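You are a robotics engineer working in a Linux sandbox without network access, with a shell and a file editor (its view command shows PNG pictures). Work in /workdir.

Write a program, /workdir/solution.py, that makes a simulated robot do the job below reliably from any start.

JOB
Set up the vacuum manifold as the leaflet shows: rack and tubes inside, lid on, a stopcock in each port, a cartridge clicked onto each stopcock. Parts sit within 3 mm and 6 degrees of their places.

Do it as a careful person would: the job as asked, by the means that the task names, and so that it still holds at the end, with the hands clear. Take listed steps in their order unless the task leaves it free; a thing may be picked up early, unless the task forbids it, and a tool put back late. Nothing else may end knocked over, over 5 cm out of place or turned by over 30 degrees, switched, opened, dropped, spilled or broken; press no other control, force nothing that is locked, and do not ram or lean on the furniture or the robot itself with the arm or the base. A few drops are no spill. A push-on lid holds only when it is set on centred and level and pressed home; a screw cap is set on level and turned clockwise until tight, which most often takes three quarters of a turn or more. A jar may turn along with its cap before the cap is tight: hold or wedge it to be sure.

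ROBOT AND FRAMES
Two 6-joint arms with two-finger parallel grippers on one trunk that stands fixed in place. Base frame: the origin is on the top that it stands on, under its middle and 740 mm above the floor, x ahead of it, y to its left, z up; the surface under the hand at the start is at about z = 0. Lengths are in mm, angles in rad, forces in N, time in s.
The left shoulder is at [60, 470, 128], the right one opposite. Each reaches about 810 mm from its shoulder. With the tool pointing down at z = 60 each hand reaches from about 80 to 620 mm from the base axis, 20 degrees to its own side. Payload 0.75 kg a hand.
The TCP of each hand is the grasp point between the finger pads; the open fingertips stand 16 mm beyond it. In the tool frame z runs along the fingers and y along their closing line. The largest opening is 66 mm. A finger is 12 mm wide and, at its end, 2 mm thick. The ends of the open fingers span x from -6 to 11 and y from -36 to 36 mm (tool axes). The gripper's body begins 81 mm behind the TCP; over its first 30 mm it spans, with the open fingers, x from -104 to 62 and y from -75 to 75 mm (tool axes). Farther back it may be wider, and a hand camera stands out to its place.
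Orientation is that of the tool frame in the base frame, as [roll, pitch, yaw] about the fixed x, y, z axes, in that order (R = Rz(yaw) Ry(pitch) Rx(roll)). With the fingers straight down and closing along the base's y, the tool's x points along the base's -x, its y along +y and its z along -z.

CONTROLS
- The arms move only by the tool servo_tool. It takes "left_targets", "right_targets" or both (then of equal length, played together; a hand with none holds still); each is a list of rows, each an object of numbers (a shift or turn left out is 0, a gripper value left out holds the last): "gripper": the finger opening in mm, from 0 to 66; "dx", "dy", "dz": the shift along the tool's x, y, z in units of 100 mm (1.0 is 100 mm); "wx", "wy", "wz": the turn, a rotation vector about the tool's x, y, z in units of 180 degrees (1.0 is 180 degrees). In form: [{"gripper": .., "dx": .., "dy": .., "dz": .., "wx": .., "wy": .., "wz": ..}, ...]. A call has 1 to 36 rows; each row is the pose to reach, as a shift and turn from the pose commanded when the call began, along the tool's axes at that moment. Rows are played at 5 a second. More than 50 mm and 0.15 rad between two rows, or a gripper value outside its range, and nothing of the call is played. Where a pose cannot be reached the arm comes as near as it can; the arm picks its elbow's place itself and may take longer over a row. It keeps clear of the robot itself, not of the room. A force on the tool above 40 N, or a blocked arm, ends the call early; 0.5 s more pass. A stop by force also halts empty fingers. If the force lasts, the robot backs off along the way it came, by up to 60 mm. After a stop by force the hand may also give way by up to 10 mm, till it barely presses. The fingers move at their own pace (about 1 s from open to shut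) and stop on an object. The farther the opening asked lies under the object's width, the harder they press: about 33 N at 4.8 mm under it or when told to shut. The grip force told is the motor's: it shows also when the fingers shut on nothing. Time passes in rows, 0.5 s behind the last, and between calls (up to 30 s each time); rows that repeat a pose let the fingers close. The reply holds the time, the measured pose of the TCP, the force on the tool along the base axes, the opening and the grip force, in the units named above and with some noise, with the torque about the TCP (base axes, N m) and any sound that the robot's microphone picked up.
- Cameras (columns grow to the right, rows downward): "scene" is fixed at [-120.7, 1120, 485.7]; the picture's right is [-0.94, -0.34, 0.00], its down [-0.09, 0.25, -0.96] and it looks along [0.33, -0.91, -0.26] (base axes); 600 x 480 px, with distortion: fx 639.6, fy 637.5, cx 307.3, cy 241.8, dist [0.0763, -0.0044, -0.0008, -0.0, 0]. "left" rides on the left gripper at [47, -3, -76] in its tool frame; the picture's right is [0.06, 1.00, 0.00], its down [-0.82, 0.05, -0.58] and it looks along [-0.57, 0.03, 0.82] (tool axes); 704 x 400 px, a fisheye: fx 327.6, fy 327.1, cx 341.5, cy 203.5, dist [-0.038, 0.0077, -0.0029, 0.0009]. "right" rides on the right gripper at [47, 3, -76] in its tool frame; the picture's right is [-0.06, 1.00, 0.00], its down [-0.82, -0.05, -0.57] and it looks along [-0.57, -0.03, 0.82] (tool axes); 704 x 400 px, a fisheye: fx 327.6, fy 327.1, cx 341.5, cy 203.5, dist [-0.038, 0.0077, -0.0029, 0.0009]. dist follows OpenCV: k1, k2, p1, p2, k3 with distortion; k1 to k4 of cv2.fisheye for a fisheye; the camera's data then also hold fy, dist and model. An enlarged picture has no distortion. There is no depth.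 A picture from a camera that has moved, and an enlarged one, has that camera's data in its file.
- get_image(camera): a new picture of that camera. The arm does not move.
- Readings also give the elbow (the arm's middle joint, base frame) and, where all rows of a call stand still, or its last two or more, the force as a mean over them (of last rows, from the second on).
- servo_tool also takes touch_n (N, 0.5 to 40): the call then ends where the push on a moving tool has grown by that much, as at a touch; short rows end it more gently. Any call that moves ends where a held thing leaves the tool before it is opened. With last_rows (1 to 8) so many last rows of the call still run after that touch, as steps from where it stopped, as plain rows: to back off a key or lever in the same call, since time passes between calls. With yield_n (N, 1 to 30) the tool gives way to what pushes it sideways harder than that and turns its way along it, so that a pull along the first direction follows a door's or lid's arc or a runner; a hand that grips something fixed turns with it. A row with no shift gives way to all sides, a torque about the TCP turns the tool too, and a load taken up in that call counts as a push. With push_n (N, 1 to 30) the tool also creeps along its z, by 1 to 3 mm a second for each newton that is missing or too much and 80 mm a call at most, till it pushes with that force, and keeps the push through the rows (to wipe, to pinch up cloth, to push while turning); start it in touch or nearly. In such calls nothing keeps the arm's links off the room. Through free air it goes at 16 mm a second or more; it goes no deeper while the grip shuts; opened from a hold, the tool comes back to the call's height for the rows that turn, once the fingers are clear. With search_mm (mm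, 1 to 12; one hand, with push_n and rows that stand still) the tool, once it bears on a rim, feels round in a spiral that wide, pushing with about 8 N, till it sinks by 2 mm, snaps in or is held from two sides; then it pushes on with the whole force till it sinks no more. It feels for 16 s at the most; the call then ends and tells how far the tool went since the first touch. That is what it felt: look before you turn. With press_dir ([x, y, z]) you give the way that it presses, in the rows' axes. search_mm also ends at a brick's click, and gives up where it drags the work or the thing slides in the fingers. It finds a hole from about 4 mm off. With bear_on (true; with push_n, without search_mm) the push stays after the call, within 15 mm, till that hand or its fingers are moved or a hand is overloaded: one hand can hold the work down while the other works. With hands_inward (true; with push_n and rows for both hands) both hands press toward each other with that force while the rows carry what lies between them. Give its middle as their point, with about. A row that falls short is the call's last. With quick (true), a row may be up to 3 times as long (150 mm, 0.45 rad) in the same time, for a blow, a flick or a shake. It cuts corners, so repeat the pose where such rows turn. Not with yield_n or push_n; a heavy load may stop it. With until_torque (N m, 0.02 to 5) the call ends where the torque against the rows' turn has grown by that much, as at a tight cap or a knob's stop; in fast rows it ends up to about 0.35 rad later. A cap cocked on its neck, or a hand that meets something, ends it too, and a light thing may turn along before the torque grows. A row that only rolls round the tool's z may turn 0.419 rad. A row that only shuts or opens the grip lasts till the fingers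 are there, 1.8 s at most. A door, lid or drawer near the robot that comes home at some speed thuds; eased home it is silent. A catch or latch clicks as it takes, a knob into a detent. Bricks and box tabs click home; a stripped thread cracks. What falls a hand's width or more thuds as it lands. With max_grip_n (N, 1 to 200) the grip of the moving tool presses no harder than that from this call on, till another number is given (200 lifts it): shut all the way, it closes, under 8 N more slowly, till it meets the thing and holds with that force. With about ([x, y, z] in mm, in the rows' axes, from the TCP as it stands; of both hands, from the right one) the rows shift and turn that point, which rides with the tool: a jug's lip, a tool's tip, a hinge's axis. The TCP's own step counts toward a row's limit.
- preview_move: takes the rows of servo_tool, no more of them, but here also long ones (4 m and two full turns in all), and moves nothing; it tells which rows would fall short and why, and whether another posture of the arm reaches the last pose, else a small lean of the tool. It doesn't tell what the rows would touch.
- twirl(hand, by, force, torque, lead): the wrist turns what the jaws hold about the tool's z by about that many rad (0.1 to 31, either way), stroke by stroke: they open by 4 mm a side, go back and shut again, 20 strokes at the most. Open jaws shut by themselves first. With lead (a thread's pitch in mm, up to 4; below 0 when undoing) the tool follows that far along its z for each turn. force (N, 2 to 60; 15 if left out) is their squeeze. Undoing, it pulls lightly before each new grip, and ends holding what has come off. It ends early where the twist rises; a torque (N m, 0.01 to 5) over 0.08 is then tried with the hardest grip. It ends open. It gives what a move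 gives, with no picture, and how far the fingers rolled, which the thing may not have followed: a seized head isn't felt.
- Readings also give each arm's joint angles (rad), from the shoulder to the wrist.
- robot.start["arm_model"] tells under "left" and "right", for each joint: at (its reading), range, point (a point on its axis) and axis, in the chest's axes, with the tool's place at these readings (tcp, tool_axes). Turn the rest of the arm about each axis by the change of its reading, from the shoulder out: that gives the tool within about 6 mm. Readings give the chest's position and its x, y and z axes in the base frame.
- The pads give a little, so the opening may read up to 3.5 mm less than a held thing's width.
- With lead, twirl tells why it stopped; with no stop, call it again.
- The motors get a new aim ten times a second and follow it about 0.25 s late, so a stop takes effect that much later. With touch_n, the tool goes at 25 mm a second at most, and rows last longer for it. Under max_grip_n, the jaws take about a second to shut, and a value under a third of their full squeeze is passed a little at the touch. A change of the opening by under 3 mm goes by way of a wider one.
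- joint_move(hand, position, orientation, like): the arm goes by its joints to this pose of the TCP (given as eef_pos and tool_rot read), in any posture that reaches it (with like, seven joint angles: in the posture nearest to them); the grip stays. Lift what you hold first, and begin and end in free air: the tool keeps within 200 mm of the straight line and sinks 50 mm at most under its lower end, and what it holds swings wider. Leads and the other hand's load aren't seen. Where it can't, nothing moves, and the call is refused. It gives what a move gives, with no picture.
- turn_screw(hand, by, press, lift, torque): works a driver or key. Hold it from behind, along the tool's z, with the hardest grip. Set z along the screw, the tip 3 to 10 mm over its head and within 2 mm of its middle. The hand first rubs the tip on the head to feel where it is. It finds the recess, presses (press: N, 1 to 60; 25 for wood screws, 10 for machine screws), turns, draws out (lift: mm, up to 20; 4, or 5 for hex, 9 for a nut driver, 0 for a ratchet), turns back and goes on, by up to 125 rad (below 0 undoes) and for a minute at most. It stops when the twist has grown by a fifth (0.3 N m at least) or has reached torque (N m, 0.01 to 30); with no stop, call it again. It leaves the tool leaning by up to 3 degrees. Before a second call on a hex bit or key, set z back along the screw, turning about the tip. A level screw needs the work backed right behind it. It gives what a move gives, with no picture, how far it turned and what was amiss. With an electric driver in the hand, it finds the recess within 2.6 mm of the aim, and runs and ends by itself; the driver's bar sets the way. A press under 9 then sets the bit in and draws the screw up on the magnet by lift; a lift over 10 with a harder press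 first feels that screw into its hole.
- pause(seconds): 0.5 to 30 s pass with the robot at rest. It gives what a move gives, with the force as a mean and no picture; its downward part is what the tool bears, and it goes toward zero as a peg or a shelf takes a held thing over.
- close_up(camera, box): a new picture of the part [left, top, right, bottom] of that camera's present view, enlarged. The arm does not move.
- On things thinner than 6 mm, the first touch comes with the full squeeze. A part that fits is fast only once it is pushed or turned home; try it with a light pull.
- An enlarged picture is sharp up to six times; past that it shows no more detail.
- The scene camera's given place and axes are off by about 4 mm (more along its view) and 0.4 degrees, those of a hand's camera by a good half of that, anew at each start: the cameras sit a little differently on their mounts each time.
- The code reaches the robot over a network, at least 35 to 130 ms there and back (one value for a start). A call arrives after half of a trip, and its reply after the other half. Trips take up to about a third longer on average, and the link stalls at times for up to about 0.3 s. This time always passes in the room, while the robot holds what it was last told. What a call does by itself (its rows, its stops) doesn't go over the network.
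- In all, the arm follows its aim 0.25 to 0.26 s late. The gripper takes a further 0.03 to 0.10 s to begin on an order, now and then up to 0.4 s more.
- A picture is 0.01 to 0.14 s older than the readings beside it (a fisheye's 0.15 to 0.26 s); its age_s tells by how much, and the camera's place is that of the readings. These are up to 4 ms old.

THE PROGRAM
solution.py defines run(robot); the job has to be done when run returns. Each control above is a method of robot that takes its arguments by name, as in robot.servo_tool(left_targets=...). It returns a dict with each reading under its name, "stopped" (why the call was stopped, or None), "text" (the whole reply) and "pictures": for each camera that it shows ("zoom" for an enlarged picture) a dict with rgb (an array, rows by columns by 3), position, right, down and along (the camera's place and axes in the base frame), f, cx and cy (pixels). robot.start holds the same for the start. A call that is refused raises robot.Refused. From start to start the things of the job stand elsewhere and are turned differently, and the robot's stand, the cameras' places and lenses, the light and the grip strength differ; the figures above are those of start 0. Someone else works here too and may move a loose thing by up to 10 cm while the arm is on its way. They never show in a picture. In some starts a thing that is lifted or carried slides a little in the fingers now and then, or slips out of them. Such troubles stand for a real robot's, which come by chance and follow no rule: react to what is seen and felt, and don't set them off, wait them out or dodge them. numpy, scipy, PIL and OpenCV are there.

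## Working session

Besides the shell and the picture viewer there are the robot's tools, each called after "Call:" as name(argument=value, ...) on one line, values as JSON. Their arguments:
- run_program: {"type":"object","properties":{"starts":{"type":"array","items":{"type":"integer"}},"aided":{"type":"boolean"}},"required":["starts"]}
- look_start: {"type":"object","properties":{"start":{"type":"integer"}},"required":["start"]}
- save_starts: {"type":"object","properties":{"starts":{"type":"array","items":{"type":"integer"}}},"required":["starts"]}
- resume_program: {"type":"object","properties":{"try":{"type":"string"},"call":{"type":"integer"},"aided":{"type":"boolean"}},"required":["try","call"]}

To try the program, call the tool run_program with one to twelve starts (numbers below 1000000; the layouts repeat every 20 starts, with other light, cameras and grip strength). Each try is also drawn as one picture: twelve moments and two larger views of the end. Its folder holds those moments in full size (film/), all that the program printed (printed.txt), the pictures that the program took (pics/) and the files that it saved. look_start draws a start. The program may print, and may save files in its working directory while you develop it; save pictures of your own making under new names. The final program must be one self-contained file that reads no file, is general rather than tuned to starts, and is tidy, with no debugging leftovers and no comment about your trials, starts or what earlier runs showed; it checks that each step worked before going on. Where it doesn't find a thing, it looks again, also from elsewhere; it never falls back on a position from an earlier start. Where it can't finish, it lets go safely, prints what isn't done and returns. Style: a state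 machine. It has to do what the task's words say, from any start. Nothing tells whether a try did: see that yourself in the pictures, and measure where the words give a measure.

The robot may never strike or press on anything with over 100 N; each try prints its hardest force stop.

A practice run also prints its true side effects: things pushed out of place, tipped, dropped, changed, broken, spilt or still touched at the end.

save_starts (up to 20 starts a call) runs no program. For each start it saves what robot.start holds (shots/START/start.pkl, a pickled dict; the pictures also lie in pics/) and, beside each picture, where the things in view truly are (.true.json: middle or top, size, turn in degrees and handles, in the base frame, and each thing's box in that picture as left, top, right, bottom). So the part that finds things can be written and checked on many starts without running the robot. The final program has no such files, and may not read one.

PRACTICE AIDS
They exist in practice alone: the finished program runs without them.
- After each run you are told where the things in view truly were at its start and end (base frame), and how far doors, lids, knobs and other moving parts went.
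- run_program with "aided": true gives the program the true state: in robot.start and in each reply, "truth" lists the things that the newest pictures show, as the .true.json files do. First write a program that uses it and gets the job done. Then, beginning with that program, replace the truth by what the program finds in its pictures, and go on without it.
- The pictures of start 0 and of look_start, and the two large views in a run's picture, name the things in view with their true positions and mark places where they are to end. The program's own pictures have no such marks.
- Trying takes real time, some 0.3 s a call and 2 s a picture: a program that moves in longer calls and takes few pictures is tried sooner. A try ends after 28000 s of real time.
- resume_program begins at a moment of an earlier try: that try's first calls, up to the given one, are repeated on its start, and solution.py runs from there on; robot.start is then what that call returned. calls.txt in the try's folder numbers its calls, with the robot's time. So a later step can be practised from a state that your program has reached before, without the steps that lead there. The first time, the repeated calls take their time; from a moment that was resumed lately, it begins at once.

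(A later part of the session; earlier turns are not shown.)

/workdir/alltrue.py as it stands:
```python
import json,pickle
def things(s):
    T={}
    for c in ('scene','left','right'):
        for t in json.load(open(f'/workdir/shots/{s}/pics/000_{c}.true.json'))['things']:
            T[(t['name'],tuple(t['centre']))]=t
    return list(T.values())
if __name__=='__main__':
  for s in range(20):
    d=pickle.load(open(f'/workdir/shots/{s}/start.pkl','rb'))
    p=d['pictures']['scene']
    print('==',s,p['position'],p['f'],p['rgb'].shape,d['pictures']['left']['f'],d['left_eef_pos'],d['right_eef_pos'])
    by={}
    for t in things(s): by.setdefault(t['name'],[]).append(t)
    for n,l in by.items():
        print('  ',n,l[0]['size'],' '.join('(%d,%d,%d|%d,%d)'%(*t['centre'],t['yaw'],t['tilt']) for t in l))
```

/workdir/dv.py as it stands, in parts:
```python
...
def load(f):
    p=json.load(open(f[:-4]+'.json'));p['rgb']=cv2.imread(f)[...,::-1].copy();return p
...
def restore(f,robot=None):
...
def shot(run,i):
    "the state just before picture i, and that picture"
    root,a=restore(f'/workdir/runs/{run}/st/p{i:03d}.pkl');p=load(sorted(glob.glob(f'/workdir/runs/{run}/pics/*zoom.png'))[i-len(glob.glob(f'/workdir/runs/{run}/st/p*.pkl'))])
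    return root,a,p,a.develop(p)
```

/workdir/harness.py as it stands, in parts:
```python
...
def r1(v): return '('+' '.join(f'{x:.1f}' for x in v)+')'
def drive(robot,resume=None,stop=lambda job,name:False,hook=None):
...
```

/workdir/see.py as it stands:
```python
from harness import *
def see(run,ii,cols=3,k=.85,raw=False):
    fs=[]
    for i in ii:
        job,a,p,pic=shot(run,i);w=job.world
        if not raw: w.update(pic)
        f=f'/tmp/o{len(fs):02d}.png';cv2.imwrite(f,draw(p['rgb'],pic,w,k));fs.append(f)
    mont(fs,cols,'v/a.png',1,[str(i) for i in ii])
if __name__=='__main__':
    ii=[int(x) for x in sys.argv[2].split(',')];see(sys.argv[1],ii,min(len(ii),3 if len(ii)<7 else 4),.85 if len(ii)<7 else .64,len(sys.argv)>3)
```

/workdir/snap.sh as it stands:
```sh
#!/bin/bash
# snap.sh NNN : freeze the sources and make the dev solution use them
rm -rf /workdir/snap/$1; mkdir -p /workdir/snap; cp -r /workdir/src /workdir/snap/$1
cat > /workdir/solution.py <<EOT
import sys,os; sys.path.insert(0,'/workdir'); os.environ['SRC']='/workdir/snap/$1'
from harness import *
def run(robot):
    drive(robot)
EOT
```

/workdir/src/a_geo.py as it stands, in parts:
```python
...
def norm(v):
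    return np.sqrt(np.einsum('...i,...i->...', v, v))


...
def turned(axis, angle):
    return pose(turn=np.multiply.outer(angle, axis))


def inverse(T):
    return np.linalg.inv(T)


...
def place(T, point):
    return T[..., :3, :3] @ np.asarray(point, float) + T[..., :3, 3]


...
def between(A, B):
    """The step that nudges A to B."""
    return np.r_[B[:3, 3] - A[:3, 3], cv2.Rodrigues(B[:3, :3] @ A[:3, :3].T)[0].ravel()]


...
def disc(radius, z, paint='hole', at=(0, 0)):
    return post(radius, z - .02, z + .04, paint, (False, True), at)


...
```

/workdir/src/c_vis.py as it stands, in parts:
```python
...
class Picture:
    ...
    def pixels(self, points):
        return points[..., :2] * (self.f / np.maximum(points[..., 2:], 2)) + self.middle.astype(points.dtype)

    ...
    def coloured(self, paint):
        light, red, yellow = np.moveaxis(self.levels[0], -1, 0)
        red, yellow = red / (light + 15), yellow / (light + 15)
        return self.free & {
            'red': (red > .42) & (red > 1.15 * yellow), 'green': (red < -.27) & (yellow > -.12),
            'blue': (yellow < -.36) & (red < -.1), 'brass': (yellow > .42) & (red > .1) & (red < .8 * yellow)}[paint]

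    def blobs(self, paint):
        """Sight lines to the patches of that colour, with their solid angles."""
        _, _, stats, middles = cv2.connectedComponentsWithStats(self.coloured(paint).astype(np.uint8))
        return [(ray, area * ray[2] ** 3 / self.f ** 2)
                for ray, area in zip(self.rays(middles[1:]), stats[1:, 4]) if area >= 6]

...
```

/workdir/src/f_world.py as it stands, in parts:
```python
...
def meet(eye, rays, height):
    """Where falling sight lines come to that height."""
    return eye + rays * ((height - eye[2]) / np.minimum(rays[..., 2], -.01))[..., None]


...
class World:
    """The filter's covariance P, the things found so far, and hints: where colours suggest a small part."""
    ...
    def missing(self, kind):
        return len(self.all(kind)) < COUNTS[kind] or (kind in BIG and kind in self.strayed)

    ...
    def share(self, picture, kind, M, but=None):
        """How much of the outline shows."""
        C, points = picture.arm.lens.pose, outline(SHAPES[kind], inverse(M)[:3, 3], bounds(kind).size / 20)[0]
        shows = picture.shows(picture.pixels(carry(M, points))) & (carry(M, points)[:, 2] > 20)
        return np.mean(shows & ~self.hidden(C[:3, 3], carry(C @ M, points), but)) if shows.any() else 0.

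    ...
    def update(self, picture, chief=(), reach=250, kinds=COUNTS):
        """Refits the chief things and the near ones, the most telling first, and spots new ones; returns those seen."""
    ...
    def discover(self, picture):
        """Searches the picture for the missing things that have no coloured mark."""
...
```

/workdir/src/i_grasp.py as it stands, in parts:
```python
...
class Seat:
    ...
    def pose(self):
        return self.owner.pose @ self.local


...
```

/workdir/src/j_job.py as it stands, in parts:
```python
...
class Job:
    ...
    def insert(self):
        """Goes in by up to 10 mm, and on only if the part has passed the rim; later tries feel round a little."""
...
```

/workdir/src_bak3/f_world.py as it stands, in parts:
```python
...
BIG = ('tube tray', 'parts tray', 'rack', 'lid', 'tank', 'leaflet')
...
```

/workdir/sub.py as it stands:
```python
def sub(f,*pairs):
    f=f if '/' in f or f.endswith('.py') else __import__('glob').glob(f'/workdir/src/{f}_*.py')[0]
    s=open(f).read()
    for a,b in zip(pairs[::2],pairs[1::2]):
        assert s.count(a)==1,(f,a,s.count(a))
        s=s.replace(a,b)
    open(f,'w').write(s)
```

View /workdir/v/a.png

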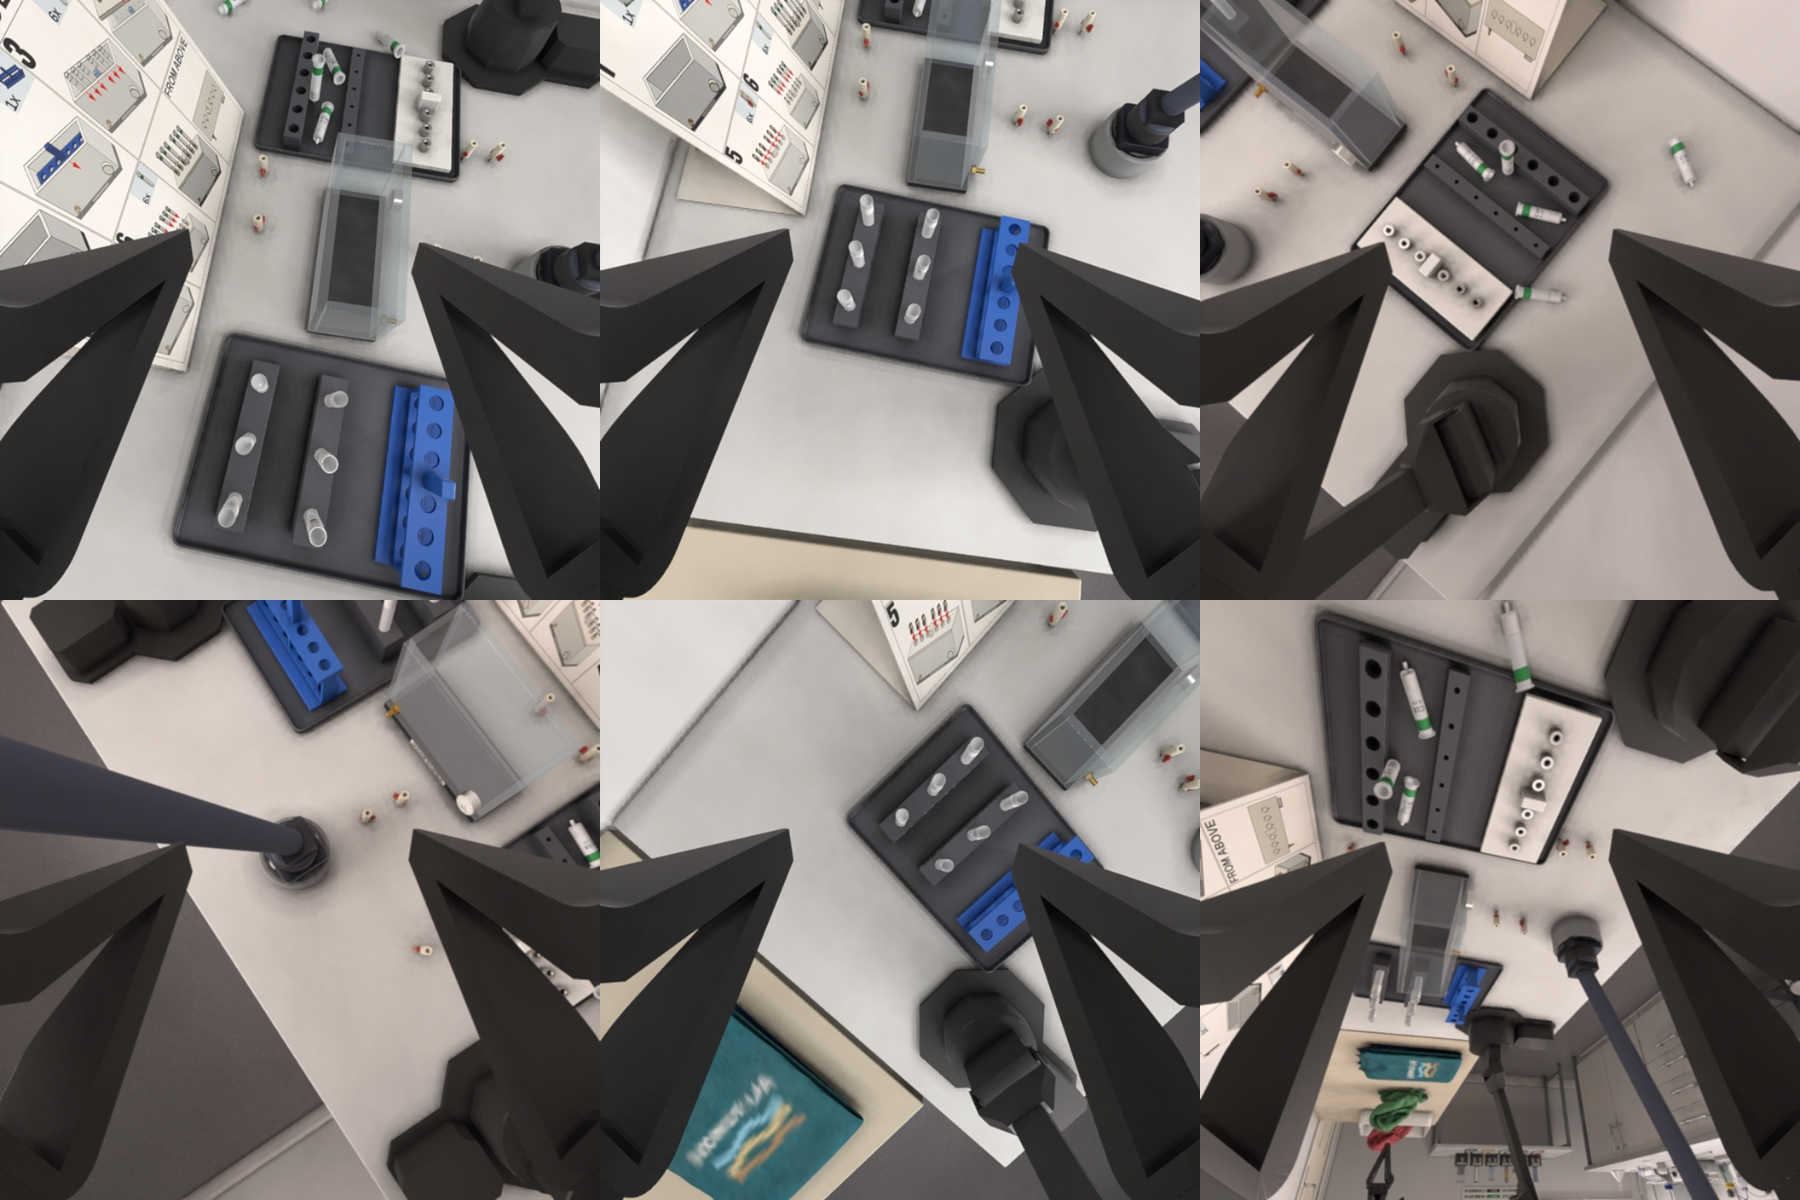

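```bash
cd /workdir && grep -n "brass\|'blue'" src/[c-k]*.py; cat > disc.py <<'E'
"discovery rate of the big things in the survey pictures of earlier runs"
from harness import *
import collections
kinds=sys.argv[1].split(',');st=collections.defaultdict(lambda:[0,0,0])
for run in sys.argv[2:]:
    fs=sorted(glob.glob(f'runs/{run}/st/c*.pkl'))
    W=dict((k,T) for k,T in pickle.load(open(f'runs/{run}/world.pkl','rb')) if k in BIG)
    if 'tank' not in W: W['tank']=restore(fs[len(fs)//3])[0].world.the('tank').pose
    n=sum(' survey ' in l for l in open(f'runs/{run}/log.txt').read().split(' search ')[0].splitlines());o=[]
    for p in range(min(n,12)):
        for kind in kinds:
            job,a,pp,pic=shot(run,p);w=job.world
            w.things=[t for t in w.things if t.kind!=kind]
            w.update(pic,(),900,[k for k in BIG if not w.missing(k)])
            s=w.share(pic,kind,inverse(a.lens.pose)@W[kind]);w.missing=lambda k:k==kind and not w.the(k) or k in BIG[:2] and kind in BIG[:2] and not w.the(k) and 0
            t0=time.time();w.discover(pic);t=w.the(kind)
            if t:
                d=between(W[kind],t.pose);ang=abs(d[5])/DEG;ang=min(ang,180-ang) if kind in('rack','lid') else ang
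                good=norm(d[:3])<35 and ang<8
            st[kind][0]+=s>.7;st[kind][1]+=bool(t and good);st[kind][2]+=bool(t and not good)
            if s>.7 or t: o.append(f"{p}{kind[0]}"+('-' if not t else '+' if good else f'WRONG{r1(d[:3])}{ang:.0f}'))
    print(run,' '.join(o),flush=True)
print(dict(st))
E
A="032_start105 033_start109 033_start106 033_start110 033_start111 033_start112 033_start113 033_start114"; B="033_start115 034_start116 034_start117 034_start118 034_start119 034_start120 034_start121 034_start122 034_start123"
OMP_NUM_THREADS=1 python disc.py tank $A > v/1.txt & OMP_NUM_THREADS=1 python disc.py tank $B > v/2.txt; wait; cat v/1.txt v/2.txt
```

```text
src/c_vis.py:70:            'blue': (yellow < -.36) & (red < -.1), 'brass': (yellow > .42) & (red > .1) & (red < .8 * yellow)}[paint]
032_start105 0t- 1t- 8t+
033_start109 0t- 2t- 3t- 8t- 11t-
033_start106 0t- 2t+ 5t+ 6t-
033_start110 0t- 1t+ 4t+ 7t+
033_start111 0t+ 1t+
033_start112 3t- 4t+ 7t+
033_start113 0t+ 1t+
033_start114 0t- 1t+ 6t+ 7t-
{'tank': [np.int64(26), 14, 0]}
033_start115 0t- 1t+ 5t+ 6t- 8t+
034_start116 1t+ 8t+
034_start117 0t+ 1t- 2t- 6t- 9t-
034_start118 4t- 5t+ 8t+
034_start119 1t- 5t+ 7t- 8t+ 10t- 11t+
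034_start120 0t+ 1t+ 6t+
034_start121 0t- 1t+ 7t- 9t- 10t+
034_start122 0t- 1t+ 5t+ 6t- 7t+
034_start123 0t- 1t+ 6t+ 7t+
{'tank': [np.int64(37), 22, 0]}
```

```bash
cd /workdir && grep -n "def walls" -A 10 src/f_world.py && grep -n "unseen +=" src/h_eye.py && python - <<'E'
from sub import sub
sub('f','''                for M in (best, best @ (pose(90 * Z, np.pi * X) if kind == 'tube' else turned(Z, np.pi)))]
''','''                for M in [best] + [best @ FLIPS[kind] for _ in {kind} & set(FLIPS)]]
''','''COUNTS = {''','''FLIPS = {'tube': [pose(90 * Z, np.pi * X)], **dict.fromkeys(BIG[:2], [turned(Z, np.pi)])}  # poses that look much alike
NOZZLE = np.array([-86, -56, 30])  # on the tank
COUNTS = {''')
sub('f','''[best] + [best @ FLIPS[kind] for _ in {kind} & set(FLIPS)]]''','''best @ np.array([np.eye(4), *FLIPS.get(kind, ())])]''',
'''        poses = pose(places, np.outer(RANDOM.uniform(-np.pi, np.pi, len(places)), Z))
        fit = self''','''        poses = pose(places, np.outer(RANDOM.uniform(-np.pi, np.pi, len(places)), Z))
        if kind == 'tank':  # its brass nozzle tells where it is, and which way round
            C, rays = picture.arm.lens.pose, [ray for ray, _ in picture.blobs('brass')]
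            if not rays:
                return
            poses[:, :3, 3] = meet(C[:3, 3], RANDOM.choice(rays, len(poses)) @ C[:3, :3].T, NOZZLE[2])
            poses = poses @ pose(-NOZZLE)
        fit = self''')
sub('c',"""'green': (red < -.27) & (yellow > -.12),
            'blue': (yellow < -.36) & (red < -.1), 'brass'""","""'green': (red < -.27) & (yellow > -.12),
            'brass'""")
E
A="032_start105 033_start109 033_start106 033_start110 033_start111 033_start112 033_start113 033_start114"; B="033_start115 034_start116 034_start117 034_start118 034_start119 034_start120 034_start121 034_start122 034_start123"
OMP_NUM_THREADS=1 python disc.py tank $A > v/1.txt & OMP_NUM_THREADS=1 python disc.py tank $B > v/2.txt; wait; cat v/1.txt v/2.txt
```

```text
57:    def walls(self):
58-        """A wall that has not been seen is taken to be right behind the things."""
59-        corners, out = [thing.corners for thing in self.things if thing.kind in BIG and not thing.parent], []
60-        for bearing, seams in self.seams.items():
61-            behind = np.max(np.reshape(corners, (-1, 3)) @ turned(Z, bearing * DEG)[:3, 0], initial=WALLS[bearing])
62-            seams = [seam for seam in seams if seam > behind - 15]
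63-            out.append(wall(bearing, int(np.median(seams[-3:]) - 10 if seams else behind)))
64-        return out
65-
66-    def all(self, kind):
67-        return [thing for thing in self.things if thing.kind == kind]
92:        self.unseen += 2 * np.exp(-(norm(self.cells[:, :2] - thing.middle[:2]) / 110) ** 2)
032_start105 0t- 1t- 8t+
033_start109 0t- 2t- 3t+ 8t- 9t+ 11t+
033_start106 0t- 2t- 5t- 6t-
033_start110 0t+ 1t+ 7t+
033_start111 0t+ 1t+
033_start112 3t- 4t+ 7t+
033_start113 0t+ 1t+
033_start114 0t+ 1t+ 6t- 7t+
{'tank': [np.int64(26), 16, 0]}
033_start115 0t+ 1t+ 5t- 6t+ 8t-
034_start116 1t- 8t+
034_start117 0t- 1t+ 2t- 6t- 9t-
034_start118 4t- 5t- 8t-
034_start119 1t+ 5t- 7t+ 8t- 10t- 11t+
034_start120 0t- 1t+ 6t+
034_start121 0t+ 1t+ 6t+ 7t+ 9t- 10t+
034_start122 0t+ 1t+ 5t+ 6t- 7t+
034_start123 0t+ 1t+ 6t- 7t+
{'tank': [np.int64(37), 22, 0]}
```

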